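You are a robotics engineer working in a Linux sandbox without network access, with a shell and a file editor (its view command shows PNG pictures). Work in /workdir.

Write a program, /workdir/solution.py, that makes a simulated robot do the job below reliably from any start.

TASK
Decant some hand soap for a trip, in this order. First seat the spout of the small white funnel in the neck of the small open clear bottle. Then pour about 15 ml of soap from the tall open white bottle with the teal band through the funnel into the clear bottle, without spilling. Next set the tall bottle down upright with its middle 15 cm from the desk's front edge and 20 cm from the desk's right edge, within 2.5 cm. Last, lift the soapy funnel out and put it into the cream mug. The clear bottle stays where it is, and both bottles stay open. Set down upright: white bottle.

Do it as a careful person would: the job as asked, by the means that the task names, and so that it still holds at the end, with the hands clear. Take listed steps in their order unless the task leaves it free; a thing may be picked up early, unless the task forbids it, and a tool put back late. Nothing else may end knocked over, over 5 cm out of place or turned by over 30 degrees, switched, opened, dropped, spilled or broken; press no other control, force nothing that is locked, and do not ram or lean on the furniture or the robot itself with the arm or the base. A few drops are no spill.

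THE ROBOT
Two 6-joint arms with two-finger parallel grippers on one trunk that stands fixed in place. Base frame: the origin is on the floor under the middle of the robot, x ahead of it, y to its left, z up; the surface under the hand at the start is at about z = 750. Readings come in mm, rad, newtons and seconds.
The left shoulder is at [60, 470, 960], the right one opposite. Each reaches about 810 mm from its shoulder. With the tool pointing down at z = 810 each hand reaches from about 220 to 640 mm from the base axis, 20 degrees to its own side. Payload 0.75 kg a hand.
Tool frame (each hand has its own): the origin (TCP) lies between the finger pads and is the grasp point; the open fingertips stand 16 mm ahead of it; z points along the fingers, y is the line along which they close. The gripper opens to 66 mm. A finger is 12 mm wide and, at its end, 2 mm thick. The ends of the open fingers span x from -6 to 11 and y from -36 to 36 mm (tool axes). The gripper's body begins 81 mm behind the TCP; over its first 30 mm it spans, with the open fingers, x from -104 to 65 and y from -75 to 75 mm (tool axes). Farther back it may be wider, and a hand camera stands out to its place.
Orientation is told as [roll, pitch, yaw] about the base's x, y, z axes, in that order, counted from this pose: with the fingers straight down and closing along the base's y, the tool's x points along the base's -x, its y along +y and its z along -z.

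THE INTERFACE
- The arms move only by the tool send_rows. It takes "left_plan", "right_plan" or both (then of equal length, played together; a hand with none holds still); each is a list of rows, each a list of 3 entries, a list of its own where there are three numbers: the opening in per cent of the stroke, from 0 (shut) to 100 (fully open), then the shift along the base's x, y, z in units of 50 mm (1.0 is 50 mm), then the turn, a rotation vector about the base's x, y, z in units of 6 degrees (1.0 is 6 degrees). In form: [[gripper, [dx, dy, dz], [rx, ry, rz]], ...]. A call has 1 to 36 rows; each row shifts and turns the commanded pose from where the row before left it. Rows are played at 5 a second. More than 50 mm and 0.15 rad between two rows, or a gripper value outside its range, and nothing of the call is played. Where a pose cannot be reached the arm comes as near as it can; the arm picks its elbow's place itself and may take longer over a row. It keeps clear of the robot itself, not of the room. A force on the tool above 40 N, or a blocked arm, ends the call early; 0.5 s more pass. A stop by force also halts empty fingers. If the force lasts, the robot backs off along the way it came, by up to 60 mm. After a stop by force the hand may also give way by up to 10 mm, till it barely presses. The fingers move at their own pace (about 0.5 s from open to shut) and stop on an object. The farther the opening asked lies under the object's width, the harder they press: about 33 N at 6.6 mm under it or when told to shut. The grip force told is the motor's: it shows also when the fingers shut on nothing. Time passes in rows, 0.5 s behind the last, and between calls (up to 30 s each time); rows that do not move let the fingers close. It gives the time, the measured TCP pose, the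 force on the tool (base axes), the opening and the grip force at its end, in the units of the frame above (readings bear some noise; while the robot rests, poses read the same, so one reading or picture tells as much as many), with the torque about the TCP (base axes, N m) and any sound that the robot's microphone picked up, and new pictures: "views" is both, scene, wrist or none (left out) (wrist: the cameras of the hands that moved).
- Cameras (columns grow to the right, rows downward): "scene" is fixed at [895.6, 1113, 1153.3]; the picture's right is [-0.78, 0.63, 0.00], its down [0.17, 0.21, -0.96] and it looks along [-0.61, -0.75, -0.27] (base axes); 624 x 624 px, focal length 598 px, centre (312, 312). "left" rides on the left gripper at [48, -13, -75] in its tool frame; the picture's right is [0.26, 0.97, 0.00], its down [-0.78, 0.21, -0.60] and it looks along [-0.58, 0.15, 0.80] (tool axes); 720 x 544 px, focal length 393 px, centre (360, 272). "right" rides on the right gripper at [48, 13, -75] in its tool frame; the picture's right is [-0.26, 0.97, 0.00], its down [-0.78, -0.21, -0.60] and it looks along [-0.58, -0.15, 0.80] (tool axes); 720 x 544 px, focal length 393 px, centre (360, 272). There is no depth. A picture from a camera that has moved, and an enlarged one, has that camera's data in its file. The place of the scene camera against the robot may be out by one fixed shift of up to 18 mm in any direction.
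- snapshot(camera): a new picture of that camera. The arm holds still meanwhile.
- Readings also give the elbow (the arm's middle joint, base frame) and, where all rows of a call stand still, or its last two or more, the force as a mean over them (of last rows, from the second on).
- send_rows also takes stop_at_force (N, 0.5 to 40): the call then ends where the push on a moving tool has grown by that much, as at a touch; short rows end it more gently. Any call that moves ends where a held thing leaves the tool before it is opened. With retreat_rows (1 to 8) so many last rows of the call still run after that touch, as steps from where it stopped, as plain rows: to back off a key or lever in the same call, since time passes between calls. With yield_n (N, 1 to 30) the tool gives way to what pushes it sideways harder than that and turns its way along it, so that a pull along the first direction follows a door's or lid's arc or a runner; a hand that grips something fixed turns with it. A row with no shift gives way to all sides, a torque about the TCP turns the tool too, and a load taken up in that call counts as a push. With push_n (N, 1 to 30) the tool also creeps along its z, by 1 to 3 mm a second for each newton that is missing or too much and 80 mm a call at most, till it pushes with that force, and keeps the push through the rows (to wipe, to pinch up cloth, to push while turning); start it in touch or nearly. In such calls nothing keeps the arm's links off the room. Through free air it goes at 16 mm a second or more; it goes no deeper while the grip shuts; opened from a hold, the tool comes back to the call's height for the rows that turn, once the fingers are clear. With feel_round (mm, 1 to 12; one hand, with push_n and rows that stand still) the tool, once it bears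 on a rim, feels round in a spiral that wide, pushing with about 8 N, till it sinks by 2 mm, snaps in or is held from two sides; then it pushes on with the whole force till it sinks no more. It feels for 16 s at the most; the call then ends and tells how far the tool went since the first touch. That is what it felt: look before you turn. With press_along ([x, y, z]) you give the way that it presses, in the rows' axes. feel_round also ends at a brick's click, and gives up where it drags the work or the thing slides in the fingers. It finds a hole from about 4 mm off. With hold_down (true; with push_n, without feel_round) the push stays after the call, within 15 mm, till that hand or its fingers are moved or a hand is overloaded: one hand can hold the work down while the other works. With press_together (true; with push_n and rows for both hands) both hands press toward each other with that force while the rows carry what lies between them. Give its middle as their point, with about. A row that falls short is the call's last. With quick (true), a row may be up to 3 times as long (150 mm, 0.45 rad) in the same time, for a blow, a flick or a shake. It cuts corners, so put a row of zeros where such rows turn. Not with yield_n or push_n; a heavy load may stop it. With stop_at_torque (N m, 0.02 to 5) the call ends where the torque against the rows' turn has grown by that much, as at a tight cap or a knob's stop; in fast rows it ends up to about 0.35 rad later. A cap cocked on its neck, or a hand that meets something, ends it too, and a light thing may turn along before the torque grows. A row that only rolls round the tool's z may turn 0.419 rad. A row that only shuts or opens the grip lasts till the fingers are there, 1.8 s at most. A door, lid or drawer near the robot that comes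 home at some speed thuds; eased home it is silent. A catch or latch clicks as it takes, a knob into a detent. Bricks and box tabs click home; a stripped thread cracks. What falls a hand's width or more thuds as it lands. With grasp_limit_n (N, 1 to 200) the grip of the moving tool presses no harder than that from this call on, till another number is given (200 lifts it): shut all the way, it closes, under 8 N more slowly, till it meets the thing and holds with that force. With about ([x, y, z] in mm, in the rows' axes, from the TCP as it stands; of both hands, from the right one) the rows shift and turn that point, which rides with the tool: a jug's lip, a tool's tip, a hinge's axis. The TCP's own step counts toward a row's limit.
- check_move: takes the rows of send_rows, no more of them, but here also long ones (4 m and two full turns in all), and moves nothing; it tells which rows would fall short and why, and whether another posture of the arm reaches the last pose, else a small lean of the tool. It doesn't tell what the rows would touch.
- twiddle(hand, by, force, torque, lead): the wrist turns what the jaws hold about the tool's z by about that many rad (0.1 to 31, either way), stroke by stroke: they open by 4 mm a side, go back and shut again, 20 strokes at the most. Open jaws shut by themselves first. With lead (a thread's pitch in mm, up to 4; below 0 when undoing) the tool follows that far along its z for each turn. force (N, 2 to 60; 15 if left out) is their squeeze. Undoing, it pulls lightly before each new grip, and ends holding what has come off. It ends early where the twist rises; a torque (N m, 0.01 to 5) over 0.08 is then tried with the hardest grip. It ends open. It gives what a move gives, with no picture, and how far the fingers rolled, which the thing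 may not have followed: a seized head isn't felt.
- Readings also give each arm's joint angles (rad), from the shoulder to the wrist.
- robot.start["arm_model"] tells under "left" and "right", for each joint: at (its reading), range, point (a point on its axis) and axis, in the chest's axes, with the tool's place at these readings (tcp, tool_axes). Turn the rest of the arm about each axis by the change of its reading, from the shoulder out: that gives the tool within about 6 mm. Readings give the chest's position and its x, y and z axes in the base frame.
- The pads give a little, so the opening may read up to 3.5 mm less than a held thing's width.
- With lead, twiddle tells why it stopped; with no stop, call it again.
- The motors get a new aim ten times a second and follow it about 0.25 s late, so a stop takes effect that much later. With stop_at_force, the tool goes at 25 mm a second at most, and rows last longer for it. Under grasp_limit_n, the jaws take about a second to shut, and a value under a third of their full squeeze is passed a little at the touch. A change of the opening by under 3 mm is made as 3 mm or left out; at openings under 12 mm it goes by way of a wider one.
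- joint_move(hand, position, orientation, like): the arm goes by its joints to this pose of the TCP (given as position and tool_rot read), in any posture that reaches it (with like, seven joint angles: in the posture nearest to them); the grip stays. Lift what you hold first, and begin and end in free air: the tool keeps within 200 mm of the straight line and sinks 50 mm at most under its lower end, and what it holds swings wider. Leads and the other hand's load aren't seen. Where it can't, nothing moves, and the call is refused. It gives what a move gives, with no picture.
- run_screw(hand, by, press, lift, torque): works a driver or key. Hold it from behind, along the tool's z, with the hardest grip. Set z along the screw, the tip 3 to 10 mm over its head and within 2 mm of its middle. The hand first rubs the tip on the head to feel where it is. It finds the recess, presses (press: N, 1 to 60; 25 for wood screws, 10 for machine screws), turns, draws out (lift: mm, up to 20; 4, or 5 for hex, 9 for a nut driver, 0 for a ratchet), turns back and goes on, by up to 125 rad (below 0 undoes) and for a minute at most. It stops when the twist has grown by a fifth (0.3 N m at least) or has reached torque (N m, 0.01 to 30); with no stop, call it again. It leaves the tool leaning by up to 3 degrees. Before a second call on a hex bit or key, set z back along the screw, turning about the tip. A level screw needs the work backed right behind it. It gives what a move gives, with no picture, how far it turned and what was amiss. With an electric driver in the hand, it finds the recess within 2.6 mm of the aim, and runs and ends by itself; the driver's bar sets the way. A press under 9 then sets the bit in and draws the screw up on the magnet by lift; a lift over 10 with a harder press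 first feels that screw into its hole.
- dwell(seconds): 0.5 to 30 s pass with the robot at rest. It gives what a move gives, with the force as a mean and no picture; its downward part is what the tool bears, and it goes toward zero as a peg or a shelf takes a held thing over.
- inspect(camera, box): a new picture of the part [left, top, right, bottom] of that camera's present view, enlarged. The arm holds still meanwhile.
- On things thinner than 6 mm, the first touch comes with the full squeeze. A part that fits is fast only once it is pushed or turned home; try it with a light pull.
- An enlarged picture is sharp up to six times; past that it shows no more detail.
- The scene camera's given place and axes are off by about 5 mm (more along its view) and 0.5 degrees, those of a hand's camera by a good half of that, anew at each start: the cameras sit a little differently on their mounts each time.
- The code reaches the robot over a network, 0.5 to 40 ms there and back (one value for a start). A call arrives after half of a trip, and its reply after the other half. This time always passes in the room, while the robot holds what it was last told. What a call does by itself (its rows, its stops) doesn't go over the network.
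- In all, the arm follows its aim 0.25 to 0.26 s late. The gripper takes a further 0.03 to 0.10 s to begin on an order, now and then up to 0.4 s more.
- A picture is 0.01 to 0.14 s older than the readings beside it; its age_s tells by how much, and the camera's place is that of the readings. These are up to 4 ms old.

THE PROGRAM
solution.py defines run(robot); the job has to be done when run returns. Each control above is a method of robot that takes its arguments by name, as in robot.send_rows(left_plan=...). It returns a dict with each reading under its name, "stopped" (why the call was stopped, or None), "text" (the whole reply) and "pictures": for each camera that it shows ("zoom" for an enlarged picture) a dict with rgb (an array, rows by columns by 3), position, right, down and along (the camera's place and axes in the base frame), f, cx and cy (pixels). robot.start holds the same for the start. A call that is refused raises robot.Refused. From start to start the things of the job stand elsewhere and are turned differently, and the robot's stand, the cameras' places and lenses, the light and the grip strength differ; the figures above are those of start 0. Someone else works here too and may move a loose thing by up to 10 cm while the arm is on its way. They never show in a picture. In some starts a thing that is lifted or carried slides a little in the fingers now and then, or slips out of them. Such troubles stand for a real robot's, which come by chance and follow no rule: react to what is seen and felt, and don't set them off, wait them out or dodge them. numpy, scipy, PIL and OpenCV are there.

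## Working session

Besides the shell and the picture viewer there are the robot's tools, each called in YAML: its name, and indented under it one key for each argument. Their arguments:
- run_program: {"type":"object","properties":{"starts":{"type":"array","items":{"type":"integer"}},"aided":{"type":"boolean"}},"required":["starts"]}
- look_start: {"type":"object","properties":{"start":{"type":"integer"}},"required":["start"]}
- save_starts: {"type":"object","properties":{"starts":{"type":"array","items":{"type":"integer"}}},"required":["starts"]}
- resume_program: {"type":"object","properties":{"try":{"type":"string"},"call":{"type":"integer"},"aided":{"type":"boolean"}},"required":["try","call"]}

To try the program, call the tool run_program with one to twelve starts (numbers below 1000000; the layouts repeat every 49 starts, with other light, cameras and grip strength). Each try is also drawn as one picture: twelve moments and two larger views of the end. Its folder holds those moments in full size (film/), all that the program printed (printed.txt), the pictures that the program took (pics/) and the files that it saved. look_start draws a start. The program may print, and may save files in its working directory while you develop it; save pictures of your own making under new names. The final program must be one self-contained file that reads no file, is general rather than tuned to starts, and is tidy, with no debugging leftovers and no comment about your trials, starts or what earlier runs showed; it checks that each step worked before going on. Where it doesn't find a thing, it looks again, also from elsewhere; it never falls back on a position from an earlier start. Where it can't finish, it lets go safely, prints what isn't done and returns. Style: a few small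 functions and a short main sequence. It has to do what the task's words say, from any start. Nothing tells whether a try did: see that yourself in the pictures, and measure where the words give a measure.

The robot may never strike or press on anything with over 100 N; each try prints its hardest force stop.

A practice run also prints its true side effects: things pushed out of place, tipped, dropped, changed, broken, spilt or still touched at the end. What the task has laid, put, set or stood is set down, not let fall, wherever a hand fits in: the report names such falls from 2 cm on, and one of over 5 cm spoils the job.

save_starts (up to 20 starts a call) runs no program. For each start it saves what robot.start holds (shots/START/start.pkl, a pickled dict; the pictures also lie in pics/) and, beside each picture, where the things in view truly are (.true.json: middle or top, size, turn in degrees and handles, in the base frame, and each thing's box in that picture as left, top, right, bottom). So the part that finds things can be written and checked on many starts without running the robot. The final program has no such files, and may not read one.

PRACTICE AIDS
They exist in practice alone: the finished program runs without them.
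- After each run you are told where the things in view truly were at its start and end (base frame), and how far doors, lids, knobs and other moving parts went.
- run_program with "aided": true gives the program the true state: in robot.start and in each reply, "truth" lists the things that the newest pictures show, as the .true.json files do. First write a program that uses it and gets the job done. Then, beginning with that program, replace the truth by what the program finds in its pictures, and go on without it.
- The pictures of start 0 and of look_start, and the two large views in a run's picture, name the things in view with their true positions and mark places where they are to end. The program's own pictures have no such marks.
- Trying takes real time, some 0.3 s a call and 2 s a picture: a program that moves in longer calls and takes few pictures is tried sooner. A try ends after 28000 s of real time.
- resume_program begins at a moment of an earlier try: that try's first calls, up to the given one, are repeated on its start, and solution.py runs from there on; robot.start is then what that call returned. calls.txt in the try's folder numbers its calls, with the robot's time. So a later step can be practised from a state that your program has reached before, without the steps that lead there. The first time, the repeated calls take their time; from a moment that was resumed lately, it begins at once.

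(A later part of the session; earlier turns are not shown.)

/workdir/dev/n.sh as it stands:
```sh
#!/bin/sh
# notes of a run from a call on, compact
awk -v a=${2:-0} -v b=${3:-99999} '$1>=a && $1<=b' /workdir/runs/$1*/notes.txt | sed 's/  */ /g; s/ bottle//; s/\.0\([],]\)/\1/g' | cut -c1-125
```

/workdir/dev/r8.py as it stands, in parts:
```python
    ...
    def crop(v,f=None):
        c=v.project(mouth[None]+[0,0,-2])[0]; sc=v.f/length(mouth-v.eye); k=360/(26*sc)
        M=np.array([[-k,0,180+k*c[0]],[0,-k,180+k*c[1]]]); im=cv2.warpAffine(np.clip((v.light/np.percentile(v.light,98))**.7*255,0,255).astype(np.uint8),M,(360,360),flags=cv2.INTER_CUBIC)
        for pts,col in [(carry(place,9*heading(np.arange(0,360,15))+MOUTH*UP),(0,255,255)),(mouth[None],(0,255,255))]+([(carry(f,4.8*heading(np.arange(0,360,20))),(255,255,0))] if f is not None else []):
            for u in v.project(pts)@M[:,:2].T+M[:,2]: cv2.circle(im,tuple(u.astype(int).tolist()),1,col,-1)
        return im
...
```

```bash
cd /workdir; sh dev/n.sh 066_start187 | grep -E "miss|neck|true clear|viewpoint|shut|funnel grip" | tail -n +32 | cut -c1-70 | head -190
```

```text
106 miss [ 0.1 -3. ] 1.57 0
108 miss [ 0.6 -1.8] 2.77 0
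110 miss [-1.2 -3. ] 2.20 0
112 miss [-0.8 -0.6] 3.51 0
114 miss [-1.2 -1.6] 2.56 0
115 true clear [451, 24, 789] 0
116 miss [-0.8 -1.1] -0.19 9.56
118 miss [-0.8 -1.4] 3.60 0
135 viewpoint left -20.00 28.00 252.00 19.00 31.90 26.94
139 viewpoint left -100.00 33.00 210.00 19.00 31.97 28.74
143 neck [451.2 23.7 750.7] ax[ 0.6 -0.1] 0.44 [ 0.7 0.6 -0.3]
143 miss [ 0. -4.3] 20.61 0
145 miss [-0.7 -5.4] 12.04 0
147 miss [ 0.1 -2.6] 6.95 0
149 miss [-0.9 -1.4] 4.72 0
151 miss [-1.3 -0.8] 3.09 0
153 miss [-1.1 -0.9] 2.97 0
155 miss [ 0.1 -3.5] 2.41 0
157 miss [ 0.7 -2.7] 2.12 0
159 miss [ 0.5 -2.7] 1.73 0
161 miss [-0.7 -2.3] 1.11 0
162 true clear [452, 24, 789] 0
163 miss [-0.2 -1.9] -0.67 8.11
165 true clear [451, 24, 789] 0
165 miss [-2.1 -2.7] -0.24 0
167 miss [-1.1 0. ] 6.18 0
169 miss [0.1 2.8] 5.32 0
171 miss [0.2 0.1] 3.94 0
173 miss [0.4 0.5] -0.55 10.94
175 miss [ 1.1 -0.5] 4.07 0
177 miss [ 0.6 -1.7] 4.93 0
179 miss [-0.9 -1.1] 4.89 0
181 miss [-1.2 -1.3] 4.11 0
183 miss [-1.8 -1. ] -0.58 11.11
184 true clear [452, 24, 789] 0
185 true clear [451, 24, 789] 0
185 miss [-3.5 -1.6] -0.06 0
187 miss [-2.4 -3.5] 2.99 0
189 miss [-0.3 -2.3] 4.87 0
191 true clear [452, 24, 789] 0
191 miss [ 0.7 -0.9] -0.41 11.87
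192 true clear [451, 24, 789] 0
193 miss [-0.3 -2.2] 5.01 0
207 viewpoint left -20.00 28.00 252.00 19.00 33.32 28.93
211 viewpoint left -100.00 33.00 210.00 19.00 31.98 30.24
215 neck [451.5 23.8 750.2] ax[0.6 0.5] 0.45 [ 1.1 0.9 -0.5]
215 miss [ 0.4 -3.6] 23.45 0
217 miss [-0.5 -2.8] 16.77 0
219 miss [-0.6 -3.5] 9.21 0
221 miss [-0.3 -3.4] 6.03 0
223 miss [-1. -3.2] 2.43 0
225 miss [-1.6 -2.8] -0.20 9.43
227 miss [-2.2 -2.8] 0.56 0
229 miss [-0.8 -0.3] 5.21 0
231 miss [-1. -0.9] 4.16 0
233 miss [-1.1 -0.7] 2.26 0
235 miss [-1.3 0.5] 2.67 0
237 miss [-1.3 1.8] -0.01 9.67
239 miss [-2.3 0.9] 0.86 0
241 miss [-1.7 -1.6] 5.67 0
243 miss [-0.1 -1.8] 6.04 0
245 miss [ 0.6 -2. ] 3.44 0
247 miss [ 0.7 -2.9] 2.69 0
248 true clear [451, 23, 789] 1
249 miss [ 2.1 -4.2] -0.35 9.69
250 true clear [451, 24, 789] 0
251 miss [ 0.5 -4.1] 1.40 0
253 miss [ 0.3 -4.2] 3.78 0
255 miss [ 1.1 -2.3] 5.27 0
257 miss [ 0.5 -3.3] 4.68 0
259 miss [-0.2 -3.4] -0.37 11.68
261 miss [-0.5 -3.7] 1.75 0
263 miss [ 0. -1.3] 3.35 0
265 miss [-1.4 -0.1] 3.10 0
278 TROUBLE seat_funnel the spout does not go into the neck
300 viewpoint left -20.00 28.00 252.00 19.00 34.85 27.57
304 viewpoint left -100.00 33.00 210.00 19.00 31.92 27.50
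308 neck [451. 23.7 749.6] ax[ 0.5 -0.3] 0.45 [ 0.1 0.8 -0.2]
308 miss [ 1. -0.8] 24.13 0
310 miss [ 0.6 -0.3] 19.99 0
312 miss [-0.6 -2. ] 9.69 0
314 miss [-0.5 -1.2] 4.93 0
315 true clear [451, 24, 789] 1
316 miss [ 1.3 -0.9] 0.42 11.93
317 true clear [451, 24, 789] 0
318 miss [-0.8 -0.8] 3.03 0
320 miss [ 0. -2.1] 0.28 10.03
322 miss [-0.9 -2.6] 0.80 0
324 miss [ 0.1 -0.4] 7.22 0
326 miss [-0.1 0. ] 4.05 0
328 miss [0.5 0.8] 0.20 11.05
330 miss [-1.3 0.5] 3.33 0
332 miss [-1.6 -0.1] 3.84 0
334 miss [-0.1 -1.4] 4.36 0
336 miss [ 0.3 -1.8] 4.76 0
338 miss [-0.3 -0. ] 3.24 0
339 true clear [451, 24, 789] 1
340 miss [0.2 0.3] 0.14 10.24
341 true clear [451, 24, 789] 0
342 miss [-0.3 0.4] 2.36 0
344 miss [-0.6 -2.8] 2.11 0
346 miss [-0.2 -0.5] 3.65 0
348 miss [-1. -1.1] 3.07 0
349 true clear [450, 23, 790] 1
350 miss [-1.4 -1.9] -5.93 10.07
352 miss [-1.8 -2.1] -14.49 0
353 true clear [450, 23, 789] 0
354 miss [-1.9 -1.2] -20.96 0
356 true clear [449, 24, 789] 1
358 true clear [449, 23, 789] 0
360 true clear [448, 22, 790] 1
362 true clear [449, 23, 789] 0
370 viewpoint left -20.00 28.00 252.00 19.00 37.02 29.68
374 viewpoint left -100.00 33.00 210.00 19.00 32.16 28.30
378 neck [448.5 23.1 749.6] ax[ 0.4 -0. ] 0.45 [ 0. 1. -0.5]
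378 miss [ 3.6 -1. ] 25.08 0
380 miss [ 3.3 -1.1] 22.42 0
382 miss [ 0.7 -1.2] 15.20 0
384 miss [-0.1 -0.3] 9.81 0
386 miss [-1.7 -0.9] 1.97 0
388 miss [-0.4 -1.8] 0.65 0
390 miss [-0.2 -1.7] 3.11 0
392 miss [ 0.3 -1.3] 0.45 10.11
394 miss [ 0.2 -1.8] 1.11 0
396 miss [ 0.5 -1.5] 6.88 0
398 miss [-1.6 -1. ] 4.78 0
400 miss [-1.6 0.1] 0.43 11.78
402 miss [-3.1 0.4] 3.24 0
404 miss [-1. -1.6] 3.69 0
406 miss [ 0.3 -1.6] 0.50 10.69
408 miss [-0.6 -2. ] 3.14 0
410 miss [-0.5 -1.2] 0.59 10.14
412 miss [-0. -1.6] 3.90 0
414 miss [-0.6 -3.1] 4.45 0
416 miss [-0.8 -1. ] 5.68 0
418 miss [-0.5 -1.7] 4.44 0
420 miss [-0.8 -2.2] 0.49 11.44
422 miss [-1.5 -2.1] 2.02 0
424 miss [-0.9 0.6] 2.78 0
426 miss [ 0.1 -0.2] 2.17 0
428 miss [0.6 0.3] 0.71 9.17
430 true clear [448, 23, 789] 1
432 true clear [448, 23, 789] 0
447 viewpoint left -20.00 28.00 252.00 19.00 36.64 29.04
451 viewpoint left -100.00 33.00 210.00 19.00 32.30 29.18
455 neck [448.3 23.3 750.6] ax[0.6 0.2] 0.45 [0.9 0.8 0.1]
455 miss [ 2.3 -4. ] 20.41 0
457 miss [-0.3 -2.4] 14.65 0
459 miss [-0.4 -0.4] 9.40 0
461 miss [-2.4 -1.3] 3.78 0
462 true clear [449, 24, 789] 1
463 miss [-3.3 -1. ] -0.44 10.78
464 true clear [449, 23, 789] 0
465 miss [-3.1 -1.2] 0.36 0
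467 miss [-1.4 -2.4] 4.29 0
469 miss [ 0.8 -2.2] 5.26 0
470 true clear [449, 24, 789] 1
471 miss [ 1.3 -2.1] -0.34 12.26
472 true clear [449, 24, 789] 0
473 miss [ 0.7 -3.2] 5.32 0
475 miss [ 0. -2.5] 4.51 0
477 miss [-0.8 -1.8] 4.14 0
479 miss [-1.8 -1.3] 3.61 0
481 miss [-2. -1.7] -0.45 10.61
483 miss [-2. -2.7] 2.40 0
485 miss [-1.2 0.9] 3.70 0
487 miss [-0.7 1.2] 3.57 0
489 miss [-0. 1.2] -0.27 10.57
491 miss [-0.2 0.9] 3.31 0
493 miss [-0.5 -1.9] 3.55 0
495 miss [-1. -2.7] 3.66 0
497 miss [-0.2 -1.9] 4.60 0
499 miss [ 0.6 -2.3] 4.74 0
501 miss [ 0.9 -2.9] -0.32 11.74
502 true clear [448, 24, 789] 0
503 miss [-0.1 -4. ] 0.30 0
505 miss [ 1.3 -3.1] 3.12 0
516 TROUBLE seat_funnel the spout does not go into the neck
559 funnel grip right 100.00 40.00 25.00
576 shut 48.20 [39.5 0.7 51.9] ax[-64.4 -0.1] z-0.77
582 viewpoint left -20.00 28.00 252.00 19.00 31.60 27.46
586 viewpoint left -100.00 33.00 210.00 19.00 32.44 29.57
590 neck [448.4 23.8 749.7] ax[0.5 0. ] 0.48 [ 0.1 1.1 -0.1]
590 miss [-1.1 -3.2] 23.84 0
592 miss [-1.3 -4.1] 14.03 0
594 miss [-1. -1.5] 8.04 0
596 miss [-0.6 -0.3] 6.05 0
598 miss [0. 0.5] 5.66 0
600 miss [ 1.1 -0.1] 4.03 0
602 miss [ 0.5 -2.1] 1.76 0
```

```bash
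cd /workdir; cat src/b_arm.py; cat dev/x_seat.py; cat dev/r10.py
```

```text
# ---------------------------------------------------------------- arms

JOINTS = [0, 1, 3, 4, 5, 6]  # the six joints that move, among the seven that are read
UPPER_ARM, FOREARM, HAND = np.array([59.5, 0.0, 300.0]), 300.0, 199.7
PLAY = np.array([1.5, 21.0, 6.0, 1.0, 1.5, 1.0]) / 1000  # how far an aim must lead each joint to overcome friction
LOOSE = PLAY > 0.003  # the joints that creep on after a move
OPEN = 66.0
FINGER_BALLS = np.array([(4, 2, 10, 7), (3, 5, -6, 11), (1, 10, -26, 18), (0, 16, -54, 27)], float)
BODY_BALLS = np.array([(0, 50, -95, 30), (0, -50, -95, 30), (0, 0, -100, 38), (50, 0, -85, 24), (-82, 0, -118, 32),
                       (-45, 0, -140, 28), (0, 0, -150, 42), (0, 0, -200, 42)], float)


def both_fingers(parts, opening):
    """Rows (x, y from the inner face, z, ...) of one finger, for both fingers in the tool frame."""
    one = parts + np.eye(parts.shape[1])[1] * opening / 2
    return np.vstack([one, one * (1 - 2 * np.eye(parts.shape[1])[1])])


class Arm:
    """Kinematics and motion of one arm. Angles and poses are the real ones: the readings plus the joints' offsets."""

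    def __init__(self, robot, hand):
        self.robot, self.hand, self.other = robot, hand, None
        self.side = 1 if hand == 'left' else -1
        model = robot.start['arm_model'][hand]
        self.shoulder = np.add(model['point'][1], robot.start['chest position'])
        self.limits = np.array(model['range'])[JOINTS]
        self.signs = np.array([-self.side, 1, 1, -self.side, 1, -self.side])
        self.offset, self.shift = np.zeros(6), np.zeros(3)  # how far the joints and the shoulder are off their readings
        self.holds, self.held = None, None  # what is in the fingers, and its pose in the tool frame
        self.grip, self.width = 100.0, 0.0  # the opening asked for (per cent), and that at which the fingers took hold
        self.claim = ()  # postures to come, which the other arm has to leave free
        self.read(robot.start)
        self.mount = self.told_mount = np.linalg.inv(self.pose) @ picture_pose(robot.start['pictures'][hand])
        self.aim, self.arrived, self.slack = self.q, self.q, np.zeros(6)

    def links(self, q):
        """Elbow, wrist and the tool's pose for joint angles."""
        a = np.moveaxis(q * self.signs, -1, 0)
        upper = spin(UP, a[0]) @ spin(Y, a[1])
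        fore = upper @ spin(Y, a[2])
        axes = fore @ spin(UP, a[3]) @ spin(Y, a[4]) @ spin(UP, a[5])
        elbow = self.shoulder + upper @ UPPER_ARM
        wrist = elbow + FOREARM * fore[..., 2]
        return elbow, wrist, pose(wrist + HAND * axes[..., 2], axes)

    def joints(self, frame):
        """Joint angles for tool poses, with the wrist always bent the same way. Out of reach, the arm is stretched."""
        x, y, z = np.moveaxis(frame[..., :3, 3] - HAND * frame[..., :3, 2] - self.shoulder, -1, 0)
        upper, crook = length(UPPER_ARM), np.arctan2(UPPER_ARM[0], UPPER_ARM[2])
        fold = np.arccos(np.clip((x * x + y * y + z * z - upper ** 2 - FOREARM ** 2) / (2 * upper * FOREARM), -1, 1))
        base = np.arctan2(y, x)
        lift = np.arctan2(np.hypot(x, y), z) - np.arctan2(FOREARM * np.sin(fold), upper + FOREARM * np.cos(fold))
        m = spin(-Y, lift + fold) @ spin(-UP, base) @ frame[..., :3, :3]
        roll, bend = np.arctan2(m[..., 1, 2], m[..., 0, 2]), np.arccos(np.clip(m[..., 2, 2], -1, 1))
        twist = np.arctan2(m[..., 2, 1], -m[..., 2, 0])
        return np.stack([base, lift - crook, fold + crook, roll, bend, twist], -1) * self.signs

    def ease(self, q):
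        """How far (rad) postures are from joint limits, a stretched elbow, a straight wrist and self-contact."""
        q = q - self.offset
        limit = np.minimum(q - self.limits[:, 0], self.limits[:, 1] - q).min(-1) - 0.06
        others = (q[..., 2] - 0.72, q[..., 4] - 0.22, 1.45 + q[..., 4] * np.cos(q[..., 5]))
        return np.min([limit, *others], 0)

    def balls(self, q, loaded=True):
        """Balls (x, y, z, radius) that cover the fingers, the hand, the forearm and what is held."""
        elbow, wrist, frame = self.links(q)
        hand = np.vstack([both_fingers(FINGER_BALLS, self.opening), BODY_BALLS])
        if self.holds and loaded:
            hand = np.vstack([hand, *(np.r_[carry(self.held, z * UP), r] for r, z in self.holds.balls)])
        fore = wrist[..., None, :] + (elbow - wrist)[..., None, :] * np.array([[0.2], [0.45], [0.7], [1.0]])
        centres = np.concatenate([carry(frame, hand[:, :3]), fore], -2)
        radii = np.broadcast_to(np.r_[hand[:, 3], [40] * 4], centres.shape[:-1])
        return np.concatenate([centres, radii[..., None]], -1)

    def read(self, reply):
        self.opening = reply[self.hand + '_opening']
        axes = Rotation.from_euler('xyz', reply[self.hand + '_tool_rot']).as_matrix() @ DOWN
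        self.locate(pose(reply[self.hand + '_position'], axes))

    def locate(self, told):
        self.q = self.joints(pose(self.shift) @ told) + self.offset
        self.pose = self.links(self.q)[2]

    def play(self, aims, rest=0, **options):
        """Send joint aims as rows."""
        rows, frames = [], self.links(np.array([self.aim, *aims]) - self.offset)[2]
        for a, b in zip(frames, frames[1:]):
            shift, turn = b[:3, 3] - a[:3, 3], turn_between(a, b)
            n = int(max(length(shift) / 49, length(turn) / 0.148)) + 1
            rows += [[self.grip, (shift / 50 / n).tolist(), (np.degrees(turn) / 6 / n).tolist()]] * n
        rows += [[self.grip, [0, 0, 0], [0, 0, 0]]] * rest
        for i in range(0, len(rows), 36):
            reply = self.robot.send_rows(**{self.hand + '_plan': rows[i:i + 36]}, **options)
            self.read(reply)
            self.other.read(reply)
            slipped = self.holds and self.opening < self.width - 6
            if reply['stopped'] or slipped:
                self.aim, self.arrived, self.slack = self.q, self.q, np.zeros(6)
                self.holds = None if slipped else self.holds
                raise Trouble(reply['stopped'] or 'what was held slipped out')
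        self.aim = aims[-1] if len(aims) else self.aim

    def follow(self, path, rest=0):
        """Go through joint postures, leading each joint by its play. At rest, the joints creep and use some up."""
        self.slack = np.clip(self.slack - (self.q - self.arrived) * LOOSE, -PLAY, PLAY)
        sag, aims = np.clip(self.aim - self.q - self.slack, -0.1, 0.1), []
        for q, step in zip(path, np.diff([self.q, *path], axis=0)):
            self.slack = np.clip(self.slack + PLAY * step / 0.0006, -PLAY, PLAY)
            aims.append(q + sag + self.slack)
        self.play(aims, rest)
        self.arrived = self.q
        if np.abs(self.q - path[-1]).max() > 0.25:
            raise Trouble(f'the {self.hand} arm is held up')

    def settle(self):
        """Take the lead off the joints, so that they creep no more."""
        lead, self.slack = self.slack, np.zeros(6)
        self.play([self.aim - lead], 3)
        self.arrived = self.q

    def trace(self, frames, rest=0):
        """Go through tool poses, one per row."""
        path = self.joints(frames)
        if self.ease(path).min() < -0.15 or np.abs(np.diff([self.q, *path], axis=0)).max() > 0.6:
            raise Trouble(f'the {self.hand} arm cannot follow its path')
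        self.follow(path, rest)

    def move(self, goal, step=25.0, within=None):
        """Go straight to a pose at so many mm a row, then correct till it is within so many mm."""
        span = max(length(goal[:3, 3] - self.pose[:3, 3]), 300 * length(turn_between(self.pose, goal)))
        self.trace(between(self.pose, goal, int(span / step) + 1))
        for _ in range(6 if within else 0):
            if max(length(goal[:3, 3] - self.pose[:3, 3]), 70 * length(turn_between(self.pose, goal))) < within:
                break
            self.trace(goal[None])

    def nudge(self, point, shift):
        """Shift a point of the tool a little: by the wrist, with the shoulder going one way and the elbow still."""
        frames = self.links(self.q + np.eye(6) / 1000)[2] @ np.linalg.inv(self.pose)
        slopes = np.c_[carry(frames, point) - point, Rotation.from_matrix(frames[:, :3, :3]).as_rotvec()].T * 1000
        weight, up = np.array([1, 1, 0.2, 10, 10, 10]), float(shift[2] > 0)
        bounds = [-1, -up, 0, -1, -1, -1], [1, 1 - up, 1e-9, 1, 1, 1]
        step = lsq_linear(slopes * weight[:, None], np.r_[shift, 0, 0, 0] * weight, bounds).x
        self.follow(self.q + np.outer([0.5, 1], step), 1)

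    def dip(self, point, depth):
        """Lower a point of the tool a little by the shoulder alone, so that nothing goes sideways if it is stopped."""
        self.follow(self.q + np.outer([0.5, 1], np.eye(6)[1] * depth / length((point - self.shoulder)[:2])), 1)

    def glide(self, way):
        """Go through a few joint postures, straight in joint space."""
        self.follow(np.vstack([np.linspace(a, b, int((np.abs(b - a) * [14, 14, 12, 8, 9, 8]).max()) + 2)[1:]
                               for a, b in zip(way, way[1:])]))

    def set_opening(self, mm, squeeze=200):
        self.grip = float(np.clip(mm / OPEN * 100, 0, 100))
        self.play([], 1, grasp_limit_n=squeeze)
        self.play([], 3)

    def calibrate(self, offset, shift, mount):
        self.offset, self.shift, self.shoulder, self.mount = offset, shift, self.shoulder + shift, mount
        self.q, self.aim, self.arrived = self.q + offset, self.aim + offset, self.arrived + offset
        self.pose = self.links(self.q)[2]
_lower=lower_spout; N=[0]
def lower_spout(room,arm,mouth,misses):
    ok=_lower(room,arm,mouth,misses); print('in' if ok else 'FAILED','after',len(misses),'misses')
    if ok: N[0]+=1; misses.clear()
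    return ok and N[0]>=2
def run(robot):
    room=Room(robot); persist(room,seat_funnel)
import glob,sys,numpy as np
R=[]
for f in sorted(sum((glob.glob('/workdir/runs/%s_*/notes.txt'%p) for p in sys.argv[1:]),[])):
    for l in open(f):
        w=l.replace('ax',' ').replace('[',' ').replace(']',' ').split()
        if w[1]=='viewpoint': hand,yaw=w[2],float(w[3])
        if w[1]=='neck': side=1 if hand=='right' else -1; k=0
        if w[1]=='miss':
            a=np.array(w[2:4],float); h,d=float(w[4]),float(w[5]); u=np.array([np.cos(np.radians(yaw)),np.sin(np.radians(yaw))]); v=side*np.array([-u[1],u[0]])
            if d>0: k+=1; R.append((*prev,a@u,a@v,h,k,side,yaw*side))
            prev=(a@u,a@v)
R=np.array(R); ok=R[:,4]<-2.5
print(len(R),'before the dip: in',R[ok,:2].mean(0).round(2),'out',R[~ok,:2].mean(0).round(2),'sd',R[:,:2].std(0).round(2))
print('failed landing - before',(R[~ok,2:4]-R[~ok,:2]).mean(0).round(2),(R[~ok,2:4]-R[~ok,:2]).std(0).round(2),'success',(R[ok,2:4]-R[ok,:2]).mean(0).round(2),R[ok,4].mean().round(1))
for s in (1,-1):
    m=R[:,6]==s; print('side',s,m.sum(),ok[m].sum(),'first',(m&(R[:,5]==1)).sum(),ok[m&(R[:,5]==1)].sum(),'yaw',np.percentile(R[m,7],[10,50,90]),'fail land',R[m&~ok,2:4].mean(0).round(2))
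```

```bash
cd /workdir; ls runs/066_start187/pics | sed -n '20,60p' | tr '\n' ' '; cat dev/mont.py; sed -n 1,80p src/c_vision.py
```

```text
025_right.png 027_right.json 027_right.png 030_right.json 030_right.png 032_right.json 032_right.png 035_right.json 035_right.png 037_right.json 037_right.png 040_left.json 040_left.png 046_zoom.json 046_zoom.png 050_zoom.json 050_zoom.png 052_zoom.json 052_zoom.png 054_zoom.json 054_zoom.png 061_zoom.json 061_zoom.png 068_zoom.json 068_zoom.png 071_zoom.json 071_zoom.png 078_zoom.json 078_zoom.png 079_zoom.json 079_zoom.png 083_zoom.json 083_zoom.png 084_zoom.json 084_zoom.png 087_zoom.json 087_zoom.png 089_zoom.json 089_zoom.png 091_zoom.json 091_zoom.png # mont.py RUN first last [step] : montage of pictures by file number, turned upright
import sys,glob,os
from PIL import Image,ImageDraw
a,b=int(sys.argv[2]),int(sys.argv[3]); st=int(sys.argv[4]) if len(sys.argv)>4 else 1
p=sorted((int(os.path.basename(x).split('_')[0]),x) for x in glob.glob(f'/workdir/runs/{sys.argv[1]}/pics/*.png'))
p=[x for n,x in p if a<=n<=b][::st]; C=6 if len(p)>12 else 4; W=1440//C; H=W*544//720
out=Image.new('RGB',(W*C,H*((len(p)+C-1)//C)))
for k,x in enumerate(p):
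    im=Image.open(x).convert('RGB').rotate(180).resize((W,H),Image.LANCZOS).point(lambda v:min(255,v*1.3)); ImageDraw.Draw(im).text((3,3),os.path.basename(x)[:-4],fill=(255,255,0)); out.paste(im,(k%C*W,k//C*H))
out.save('/workdir/dev/m.png')

# ---------------------------------------------------------------- seeing

# A round thing that stands on its origin. profile and rims: (radius, height), and for a thread its pitch;
# bulk: cylinders (radius, height, x) and balls: (radius, height) that cover it; walls: how far inside edges show.
Shape = namedtuple('Shape', 'name profile rims bulk balls walls', defaults=((), (0,)))
FUNNEL = Shape('funnel', profile=((4.8, 0), (5.4, 25.3), (25.5, 51.5), (25.5, 58)), rims=((25.5, 58), (24.7, 58)),
               bulk=((26, 58, 0),), balls=((6, 6), (26, 52)))
CLEAR = Shape('clear bottle', profile=((12.8, 0.5), (14.55, 3), (14.55, 55.3), (9, 66.2), (9, 78)),
              rims=tuple((9.3, z, 2.65) for z in (70.55, 71.45, 73.2, 74.1)), bulk=((15, 78, 0),), walls=(0, 0.55))
TALL = Shape('tall bottle', profile=((33, 0), (35, 3), (35, 129), (34.2, 134), (32.3, 138.5), (14, 164.8), (14, 180)),
             rims=((14, 180), (13, 180)), bulk=((35, 150, 0), (14, 180, 0)),
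             balls=((40, 28), (38, 62), (38, 95), (37, 128), (15, 170)))
MUG = Shape('mug', profile=((36, 0), (39, 4), (39, 95)), rims=((39, 95), (35, 95)),
            bulk=((39, 95, 0), (10, 86, 50), (12, 84, 66)))
HANDLE = [(46, 0, 81), (52, 0, 81), (58, 0, 79), (65, 0, 74), (70, 0, 66), (72, 0, 56), (69, 0, 44), (62, 0, 31),
          (52, 0, 21)]


class View:
    """A picture of a hand camera; free marks the part that the fingers do not hide."""

    def __init__(self, picture, arm):
        self.arm, self.q, self.opening = arm, arm.q - arm.offset, arm.opening
        self.f, self.centre = picture['f'], np.array([picture['cx'], picture['cy']]) - 0.5
        self.light = cv2.GaussianBlur(picture['rgb'].astype(np.float32), (0, 0), 0.7)
        self.place()

    def place(self, shift=(0, 0, 0)):
        """Take the camera's pose from the arm's present calibration."""
        self.tool = pose(shift) @ self.arm.links(self.q + self.arm.offset)[2]
        self.camera = self.tool @ self.arm.mount
        self.eye, self.free = self.camera[:3, 3], np.ones(self.light.shape[:2], np.float32)
        for finger in both_fingers(finger_edges([-1, 75]).reshape(-1, 3), self.opening).reshape(2, -1, 3):
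            self.hide(carry(self.tool, finger))

    def hide(self, points):
        """Mark what lies behind a convex body as hidden."""
        if np.min((points - self.eye) @ self.camera[:3, 2]) > 2:
            cv2.fillConvexPoly(self.free, cv2.convexHull(self.project(points).astype(np.int32)), 0.0)

    def project(self, points):
        seen = (points - self.eye) @ self.camera[:3, :3]
        return self.centre + self.f * seen[..., :2] / np.maximum(seen[..., 2:], 1.0)

    def rays(self, pixels):
        """Directions to pixels, in the camera's frame."""
        return unit(np.c_[(pixels - self.centre) / self.f, np.ones(len(pixels))])


def finger_edges(back):
    """The four long edges of a finger so far behind its tip, with y counted from the tip's inner face."""
    tip = np.array([(9.0, 1.1, 16), (9.0, 0, 16), (-0.9, 0, 16), (-0.9, 1.1, 16)])
    return tip + np.multiply.outer(back, [(0.2, 0.44, -1), (0.2, 0.09, -1), (-0.34, 0.09, -1), (-0.34, 0.44, -1)])


def sample(image, pixels):
    """Values of an image at any array of pixels; zero outside."""
    flat = np.resize(pixels.astype(np.float32), (pixels.size // 2000 + 1, 1000, 2))
    values = cv2.remap(image, flat, None, cv2.INTER_LINEAR).reshape((-1,) + image.shape[2:])
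    return values[:pixels.size // 2].reshape(pixels.shape[:-1] + image.shape[2:])


def skin(shape, place):
    """Points all round a shape."""
    return carry(place, np.vstack([(r + 1) * heading(np.arange(0, 360, 15)) + z * UP for r, z in shape.profile]))


def picture_pose(picture):
    axes = np.transpose([picture['right'], picture['down'], picture['along']])
    return pose(picture['position'], Rotation.from_matrix(axes).as_matrix())


def outline(shape, eye, step):
    """Points and tangents of the edges of a shape that show from an eye, in the shape's frame."""
    def circle(r, z, pitch=0):
        turn = np.linspace(0, 1, max(12, int(2 * np.pi * r / step)), endpoint=False)
        return r * heading(360 * turn) + np.outer(z + pitch * turn, UP), heading(360 * turn + 90)
    above = eye[2] > shape.profile[-1][1]
    parts = [circle(r, z) for r, z in shape.profile[:-1 if above else None]]
```

```bash
cd /workdir; python3 dev/mont.py 066_start187 83 120; ls runs/066_start187/pics/*.png | wc -l; sed -n 80,120p runs/066_start187/calls.txt | cut -c1-200
```

```text
490
80 155.0 s inspect
81 156.4 s send_rows
82 156.5 s inspect
83 157.9 s send_rows
84 158.0 s inspect
85 159.5 s send_rows
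86 159.5 s inspect
87 161.0 s send_rows
88 161.0 s inspect
89 162.5 s send_rows
90 162.6 s inspect
91 164.0 s send_rows
92 164.1 s inspect
93 165.6 s send_rows
94 165.6 s inspect
95 167.1 s send_rows
96 167.1 s inspect
97 168.6 s send_rows
98 168.6 s inspect
99 170.1 s send_rows
100 170.2 s inspect
101 171.6 s send_rows
102 171.7 s inspect
103 173.1 s send_rows
104 173.2 s inspect
105 174.7 s send_rows
106 174.7 s inspect
107 176.3 s send_rows
108 176.3 s inspect
109 177.9 s send_rows
110 177.9 s inspect
111 179.4 s send_rows
112 179.5 s inspect
113 180.9 s send_rows
114 181.0 s inspect
115 182.5 s send_rows
116 182.5 s inspect
117 184.5 s send_rows
118 184.5 s inspect
119 184.9 s inspect
120 186.5 s send_rows
```

View /workdir/dev/m.png

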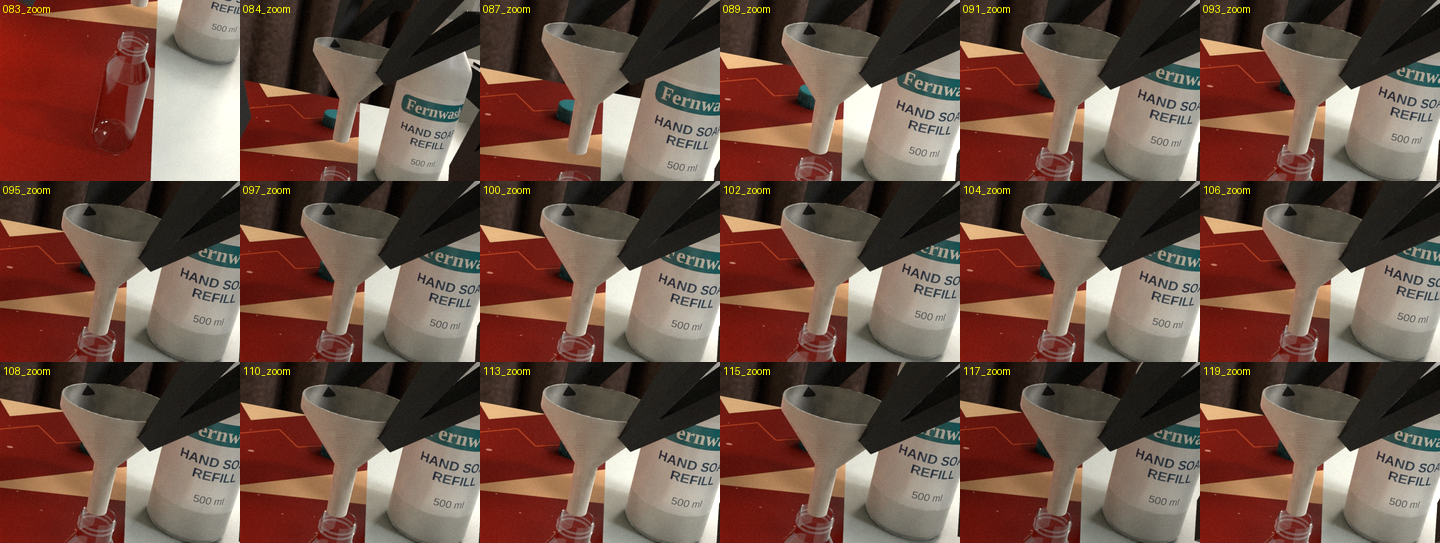

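```bash
cd /workdir; cat > dev/dips.py <<'EOF'
import sys,glob,os,re
import numpy as np
from PIL import Image,ImageDraw
run=sys.argv[1]
calls=[l.split() for l in open(f'/workdir/runs/{run}/calls.txt') if l[0].isdigit()]
ins=[int(c[0]) for c in calls if c[3] in('inspect','snapshot')]
pics=sorted((int(os.path.basename(x).split('_')[0]),x) for x in glob.glob(f'/workdir/runs/{run}/pics/*.png'))
pics=[x for n,x in pics][3:]
print(len(ins),len(pics))
m=dict(zip(ins,pics))
sel=[]
for l in open(f'/workdir/runs/{run}/notes.txt'):
    w=l.replace('[',' ').replace(']',' ').split()
    if w[1]=='miss' and float(w[5])>0: sel.append((int(w[0]),w[2:5]))
a,b=int(sys.argv[2]),int(sys.argv[3]); sel=sel[a:b]
box=[float(x) for x in sys.argv[4:8]]
C=6;W=240
out=Image.new('RGB',(W*C,W*((len(sel)+C-1)//C)))
for k,(n,t) in enumerate(sel):
    im=Image.open(m[n]).convert('RGB').rotate(180); w,h=im.size
    im=im.crop((box[0]*w,box[1]*h,box[2]*w,box[3]*h)).resize((W,W),Image.LANCZOS).point(lambda v:min(255,v*1.3))
    ImageDraw.Draw(im).text((3,3),f'{n} '+' '.join(t),fill=(255,255,0)); out.paste(im,(k%C*W,k//C*W))
out.save('/workdir/dev/m.png')
EOF
python3 dev/dips.py 066_start187 0 24 0.27 0.66 0.53 1.0
```

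```text
487 487
```

View /workdir/dev/m.png

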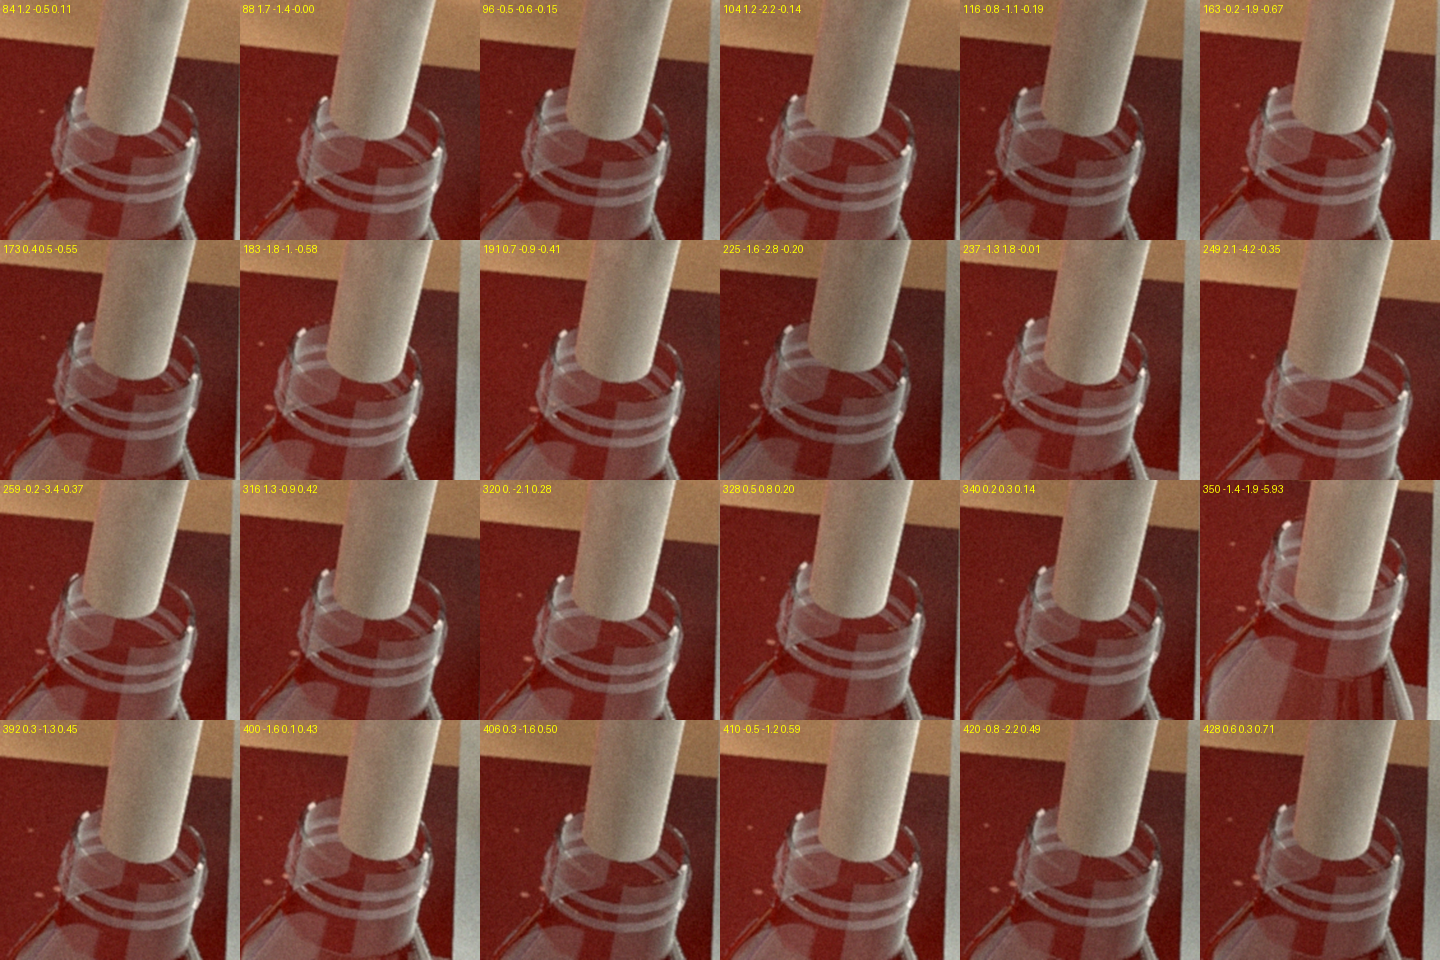

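```bash
cd /workdir; ls runs/066_start187 runs/066_start187/pics | head -20; ls shots | tr '\n' ' '; cat shots/0/pics/000_scene.true.json | head -c 1500; echo; cat dev/mk.sh; cat dev/dbg.py 2>/dev/null | head -60; ls dev
```

```text
runs/066_start187:
calls.txt
film
film.png
log.pkl
notes.txt
pics
plays.pkl
printed.txt
solution.py
states.pkl

runs/066_start187/pics:
000_left.json
000_left.png
000_right.json
000_right.png
000_scene.json
000_scene.png
010_left.json
0 1 10 11 12 13 14 15 16 17 179 18 187 188 19 192 193 2 20 21 22 23 24 25 26 27 28 29 3 30 31 32 33 34 35 36 37 38 39 4 40 41 42 43 44 45 46 47 48 49 5 50 6 7 8 9 98 {"time_s": 0.0, "things": [{"name": "small funnel", "centre": [440.0, 28.0, 779.0], "size": [52.0, 49.0, 58.0], "yaw": 177.0, "tilt": 0, "foot_top_z": [750.0, 808.0], "box": [130, 323, 158, 355]}, {"name": "travel spray bottle", "centre": [543.0, -57.0, 789.0], "size": [29.0, 29.0, 78.0], "yaw": -28.0, "tilt": 0, "foot_top_z": [750.0, 828.0], "box": [68, 315, 87, 356]}, {"name": "soap refill bottle", "centre": [492.0, -137.0, 840.0], "size": [70.0, 70.0, 180.0], "yaw": 0.0, "tilt": 0, "foot_top_z": [750.0, 930.0], "box": [67, 255, 108, 344]}, {"name": "desk front", "top": [370.0, 230.0, 750.0], "size": [1160.0, 230.0], "yaw": -90.0}, {"name": "mug", "centre": [353.0, 156.0, 797.0], "size": [116.0, 78.0, 95.0], "yaw": -54.0, "tilt": 0, "foot_top_z": [750.0, 845.0], "handles": [[384.0, 112.0, 805.0]], "box": [187, 309, 246, 369]}, {"name": "refill cap", "centre": [550.0, -280.0, 759.0], "size": [35.0, 34.0, 17.0], "yaw": -90.0, "tilt": 0, "foot_top_z": [750.0, 767.0], "box": [34, 320, 51, 331]}, {"name": "clear sprayer hood", "centre": [670.0, -49.0, 836.0], "size": [20.0, 19.0, 24.0], "yaw": -90.0, "tilt": 1, "foot_top_z": [823.0, 848.0]}, {"name":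 "sprayer button", "centre": [670.0, -49.0, 837.0], "handles": [[671.0, -49.0, 843.0]], "moves": "slides", "axis": [-0.01, -0.01, -1.0], "now": -0.0, "shut_open": [0.0, 4.0], "box": [0, 321, 9, 329]}, {"name": "sprayer top", "centre": [670.0, -49.0, 790.0], "size": [25.0, 24.0, 79.0], "yaw": -90.0, "tilt": 1, "foot_top_z": [750.0, 83
#!/bin/sh
cd /workdir; cat src/[a-f]_*.py $1 dev/debug.py > solution.py; python3 -m pyflakes solution.py 2>/dev/null; python3 -c "import solution"
b_arm_twobend.py
bench.pkl
bench.py
bench0.py
bench2.py
bench3.py
cb.py
cc.pkl
cc.py
cc2.py
cc3.py
cd.py
ce.py
chk.py
cn.py
cn2.py
co.py
core0.py
debug.py
dips.py
dump.txt
dumpend.py
e1.py
e10.py
e11.py
e12.py
e13.py
e14.py
e2.py
e3.py
e4.py
e5.py
e6.py
e7.py
e8.py
e9.py
ed.py
f1.py
f2.py
fake.py
fe.py
fe2.py
fe3.py
fe4.pkl
fe4.py
fe5.py
fe6.py
fin.sh
g1.py
g2.py
g3.py
ga.py
geo.py
h1.py
h2.py
h3.py
j1.py
k1.py
kin.py
last.sh
lg.py
ly.npy
ly.py
ly2.py
m.png
m2.png
mi.py
mk.sh
mk2.py
mk3.py
mk4.py
mont.py
motion.py
mv.py
n.sh
neg.py
ov.py
p1.py
p10.py
p11.py
p12.py
p13.py
p14.py
p15.py
p16.py
p17.py
p18.py
p19.py
p2.py
p20.py
p21.py
p22.py
p23.py
p3.py
p4.py
p5.py
p6.py
p7.py
p8.py
p9.py
pf.py
pf2.py
pf3.py
pf4.py
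pf5.py
pl.py
plot.py
po.pkl
po.py
po2.py
q1.py
q2.py
q3.py
r1.py
r10.py
r2.py
r3.py
r4.py
r5.py
r6.py
r7.py
r8.py
r9.py
replay.py
rs.sh
s2a.txt
s2b.txt
s3_0.txt
s3_1.txt
s3_2.txt
s3_3.txt
s3_4.txt
sd.py
sim.py
sim2.py
sim3.py
sum.sh
t1.py
t10.py
t141.py
t2.py
t3.py
t4.py
t5.py
t6.py
t7.py
t8.py
t9.py
table.py
unused.py
vA.py
vision.py
x.py
x2.py
x3.py
x4.py
x5.py
x6.py
x7.py
x8.py
x9.py
x_confirm.py
x_edge.py
x_flip.py
x_lift.py
x_lift2.py
x_seat.py
x_tilt.py
```

```bash
cd /workdir; cat dev/debug.py; cat > dev/r11.py <<'EOF'
import glob,sys,numpy as np
for f in sorted(sum((glob.glob('/workdir/runs/%s*/notes.txt'%p) for p in sys.argv[1:]),[])):
    T={}; out=[]
    for l in open(f):
        w=l.replace('ax',' ').replace('[',' ').replace(']',' ').replace(',',' ').split()
        if w[1]=='true': T[w[2]]=np.array(w[3:7],float)
        if w[1]=='see' and w[3]=='funnel': ax=np.array(w[7:9],float)
        if w[1]=='neck': out.append('|')
        if w[1]=='miss' and float(w[5])>0 and 'funnel' in T:
            d=T['funnel']-T['clear']; out.append(('IN' if float(w[4])<-2.5 else '')+'(%d,%d t%d z%d)'%(d[0],d[1],T['funnel'][3],T['funnel'][2]-857))
    print(f.split('/')[3],' '.join(out))
EOF
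python3 dev/r11.py 066 065; grep -n "SEATED\b" src/*.py | head -3; sed -n 1,49p src/f_main.py
```

```text
import pickle,time as _time
np.set_printoptions(precision=1,suppress=True,linewidth=200)
LOG=[]; TRUTH={}; CALLS=[0]
def note(*a):
    def f(v):
        if isinstance(v,np.ndarray) and v.shape==(4,4): return f'{v[:3,3]} ax{(100*v[:2,2])}' + (' z%.2f'%v[2,2] if v[2,2]<.9 else '')
        return f'{v:.2f}' if isinstance(v,(float,np.floating)) else str(v)
    if ROOM and a[0] in ('DONE','neck','TROUBLE','plan pour','plan mug','funnel grip','mark'): STATES[CALLS[0]]=pickle.dumps(state(ROOM[0]))
    NOTES.write(f'{CALLS[0]:3d} '+' '.join(map(f,a))+'\n'); NOTES.flush()
NOTES=open('notes.txt','w')
NAMES={'small funnel':'funnel','travel spray bottle':'clear','soap refill bottle':'tall','mug':'mug'}
class Spy:
    def __init__(self,robot): self.r=robot; self.start=robot.start; self.Refused=robot.Refused; self.last=None
    def __getattr__(self,n):
        def call(**k):
            r=getattr(self.r,n)(**k); CALLS[0]+=1
            if r.get('stopped'): note('STOPPED',r['stopped'])
            if 'left_position' in r: self.reply=r
            for t in r.get('truth') or []:
                if t['name'] in NAMES:
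                    v=(t['centre'],t.get('tilt'))
                    if TRUTH.get(t['name'])!=v: note('      true',NAMES[t['name']],*v)
                    TRUTH[t['name']]=v
            return r
        return call
_View=View
class View(_View):
    def __init__(self,picture,arm):
        super().__init__(picture,arm)
        if picture is not arm.robot.start['pictures'][arm.hand]:
            LOG.append(dict(call=CALLS[0],hand=arm.hand,q=self.q,opening=self.opening,offset=arm.offset,shift=arm.shift,mount=arm.mount,holds=arm.holds and arm.holds.name,held=arm.held,pic=dict(picture,rgb=cv2.imencode('.png',picture['rgb'])[1])))
_run=run
PLAYS=[]
_Arm=Arm
class Arm(_Arm):
    def play(self,aims,rest=0,**o):
        q0=self.q
        try: super().play(aims,rest,**o)
        finally: PLAYS.append(dict(call=CALLS[0],hand=self.hand,t=self.robot.reply['time_s'],aim=self.aim,q0=q0,q=self.q,slack=self.slack,n=len(aims),rest=rest,force=self.robot.reply[self.hand+'_ft_force'],j=np.array(self.robot.reply[self.hand+'_joint angles'])[JOINTS]+self.offset,opening=self.opening))
ROOM=[]; STATES={}
def state(room):
    d={k:v for k,v in vars(room).items() if k not in('robot','arms','left','right','places','origins')}
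    for k in('places','origins'): d[k]={s.name:v for s,v in getattr(room,k).items()}
    return d,[{k:(v and v.name if k=='holds' else v) for k,v in vars(a).items() if k not in('robot','other')} for a in room.arms]
_Room=Room
class Room(_Room):
    def __init__(self,robot): super().__init__(robot); ROOM[:]=[self]
def dump(robot):
    pickle.dump(PLAYS,open('plays.pkl','wb')); pickle.dump((robot.start,STATES),open('states.pkl','wb')); pickle.dump(LOG,open('log.pkl','wb'))
def restore(robot,run,call):
    start,states=pickle.load(open(f'/workdir/runs/{run}/states.pkl','rb')); spy=Spy(robot); spy.start=start; CALLS[0]=call
    room=Room(spy); d,arms=pickle.loads(states[call]); S={s.name:s for s in(FUNNEL,CLEAR,TALL,MUG)}
    for k in('places','origins'): d[k]={S[n]:v for n,v in d[k].items()}
    vars(room).update(d)
    for a,v in zip(room.arms,arms): vars(a).update(v); a.holds=a.holds and S[a.holds]
    return room
def run(robot):
    try: _run(Spy(robot))
    finally: dump(robot)
066_start127 | (2,0 t1 z0) (2,-1 t0 z0) IN(0,0 t1 z-6) | (0,1 t2 z0) IN(1,-1 t1 z-2)
066_start142 | (1,0 t1 z0) (0,1 t0 z0) (2,0 t0 z0) (1,1 t1 z0) IN(-1,0 t2 z-7) | IN(0,1 t1 z-6)
066_start154 | IN(0,1 t1 z-5) | (1,1 t2 z0) (3,2 t1 z0) (2,1 t1 z0) (3,3 t1 z0) (3,3 t1 z0) (1,3 t1 z0) (0,2 t1 z0) (0,2 t1 z0) (0,0 t2 z0) | (0,1 t1 z0) (2,-1 t1 z0) (1,4 t0 z0) (-2,-1 t2 z0) IN(1,1 t2 z-8)
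066_start176 | (1,1 t1 z-1) (1,-1 t1 z0) (-1,0 t0 z0) (3,1 t0 z0) | (1,0 t1 z0) IN(0,0 t2 z-5) | IN(0,0 t2 z-4)
066_start180 | (2,-2 t1 z0) (0,-3 t1 z0) (0,-2 t1 z0) (1,-1 t1 z0) (1,-2 t1 z0) IN(-1,0 t1 z-6) | | (1,0 t2 z0) (0,-1 t3 z0) (-1,2 t3 z0) (1,3 t3 z0) (1,0 t2 z0) | (0,-1 t2 z0) (1,0 t2 z0) (0,-3 t2 z0) (0,0 t2 z0) (-2,-2 t2 z0) | (0,-3 t1 z0) (0,-3 t1 z0) (0,-2 t1 z0) (1,-4 t1 z0) (0,-4 t1 z0) (-2,-1 t2 z0) | (2,0 t2 z0) (0,-2 t2 z0) (0,0 t2 z0) (0,0 t2 z0) (0,1 t3 z0) (-1,1 t3 z0) (0,1 t3 z0) | (3,1 t2 z0) (0,2 t2 z0) (1,0 t2 z0) (-1,1 t2 z0) IN(0,0 t2 z-4)
066_start187 | (2,0 t1 z0) (2,-1 t1 z0) (0,0 t1 z0) (1,-2 t1 z0) (0,-1 t1 z0) | (0,-2 t1 z0) (1,1 t0 z0) (-1,0 t1 z0) (0,0 t1 z0) | (0,-2 t2 z0) (0,3 t1 z0) (3,-2 t1 z0) (1,-2 t2 z0) | (2,0 t1 z0) (1,-1 t1 z0) (2,1 t1 z0) (1,1 t1 z0) IN(0,0 t2 z-6) | (1,0 t2 z0) (-1,1 t1 z0) (1,-1 t2 z0) (1,0 t2 z0) (0,-1 t2 z0) (1,1 t1 z0) | (-2,-1 t2 z0) (2,-2 t1 z0) (-2,-1 t1 z0) (0,1 t1 z0) (1,-3 t1 z0) | (1,0 t0 z0) (0,-1 t1 z0) (0,0 t1 z0) (0,0 t1 z0) | (-1,1 t0 z0) (1,-1 t0 z0) (1,0 t0 z0) (0,-1 t0 z0) (0,-3 t1 z0) (1,1 t0 z0) | (0,-2 t1 z0) (2,-3 t1 z0) (0,1 t0 z0) (-1,-1 t1 z0) (4,-1 t0 z0) | (1,1 t1 z0) (1,-1 t1 z0) (1,-2 t1 z0) (0,-2 t1 z0) (-1,-1 t0 z0) (1,-3 t1 z0) (-1,-2 t1 z0) | (-1,1 t0 z0) (1,-1 t0 z0) (0,-1 t0 z0) (1,-3 t1 z0) (-2,2 t0 z0) | (0,-3 t0 z0) IN(-1,-1 t1 z-7)
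066_start188 | IN(-1,1 t1 z-4) | IN(-1,0 t2 z-8)
066_start193 | IN(0,1 t1 z-8) | (2,1 t1 z0) (1,1 t1 z0) IN(0,1 t1 z-9)
src/d_room.py:12:MOUTH, SEATED = 78.0, 52.0  # the clear bottle's height, and that of the spout's tip when the funnel sits in it
src/d_room.py:149:    yield np.concatenate([standing, raised(standing, SEATED)]) if may_sit else standing
src/e_steps.py:94:        there = room.margin(arm, comings(raised(room.places[target], SEATED) @ choices), skip + [target]).max(1)


# ---------------------------------------------------------------- the job

def get_clear(room, stuck):
    """Stand a held tall bottle back, and a held funnel too if the job is stuck. Lift the hands off the things."""
    for arm in room.arms:
        if arm.holds is TALL or (arm.holds and stuck):
            stand(room, arm, room.origins[arm.holds])
        if not arm.holds:
            arm.set_opening(OPEN)
        if arm.pose[2, 3] < DESK + 220:
            with suppress(Trouble):
                arm.move(raised(arm.pose, 50), 10)


def persist(room, step):
    """Do a step; after trouble, start it again from a new look. Tell whether it got done."""
    troubles = []
    while len(troubles) < 8:
        try:
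            if troubles or not room.places:
                get_clear(room, len(troubles) > 1 and troubles[-1] == troubles[-2])
                survey(room)
            step(room)
            note('DONE', step.__name__)
            return True
        except (Trouble, ValueError, room.robot.Refused) as trouble:
            troubles.append(f'{step.__name__}: {trouble}')
            print(troubles[-1])
            note('TROUBLE', step.__name__, trouble)
    return False


def withdraw(room):
    """Put down what the hands still hold and take them away."""
    for arm in room.arms:
        with suppress(Trouble, ValueError, room.robot.Refused):
            if arm.holds:
                stand(room, arm, room.origins[arm.holds])
            room.park(arm)


def run(robot):
    room, steps = Room(robot), [seat_funnel, pour, set_down, stow_funnel]
    while steps and persist(room, steps[0]):
        steps.pop(0)
    withdraw(room)
    print('not done: ' + ', '.join(step.__name__ for step in steps) if steps else f'done, {room.poured:.0f} ml poured')
```

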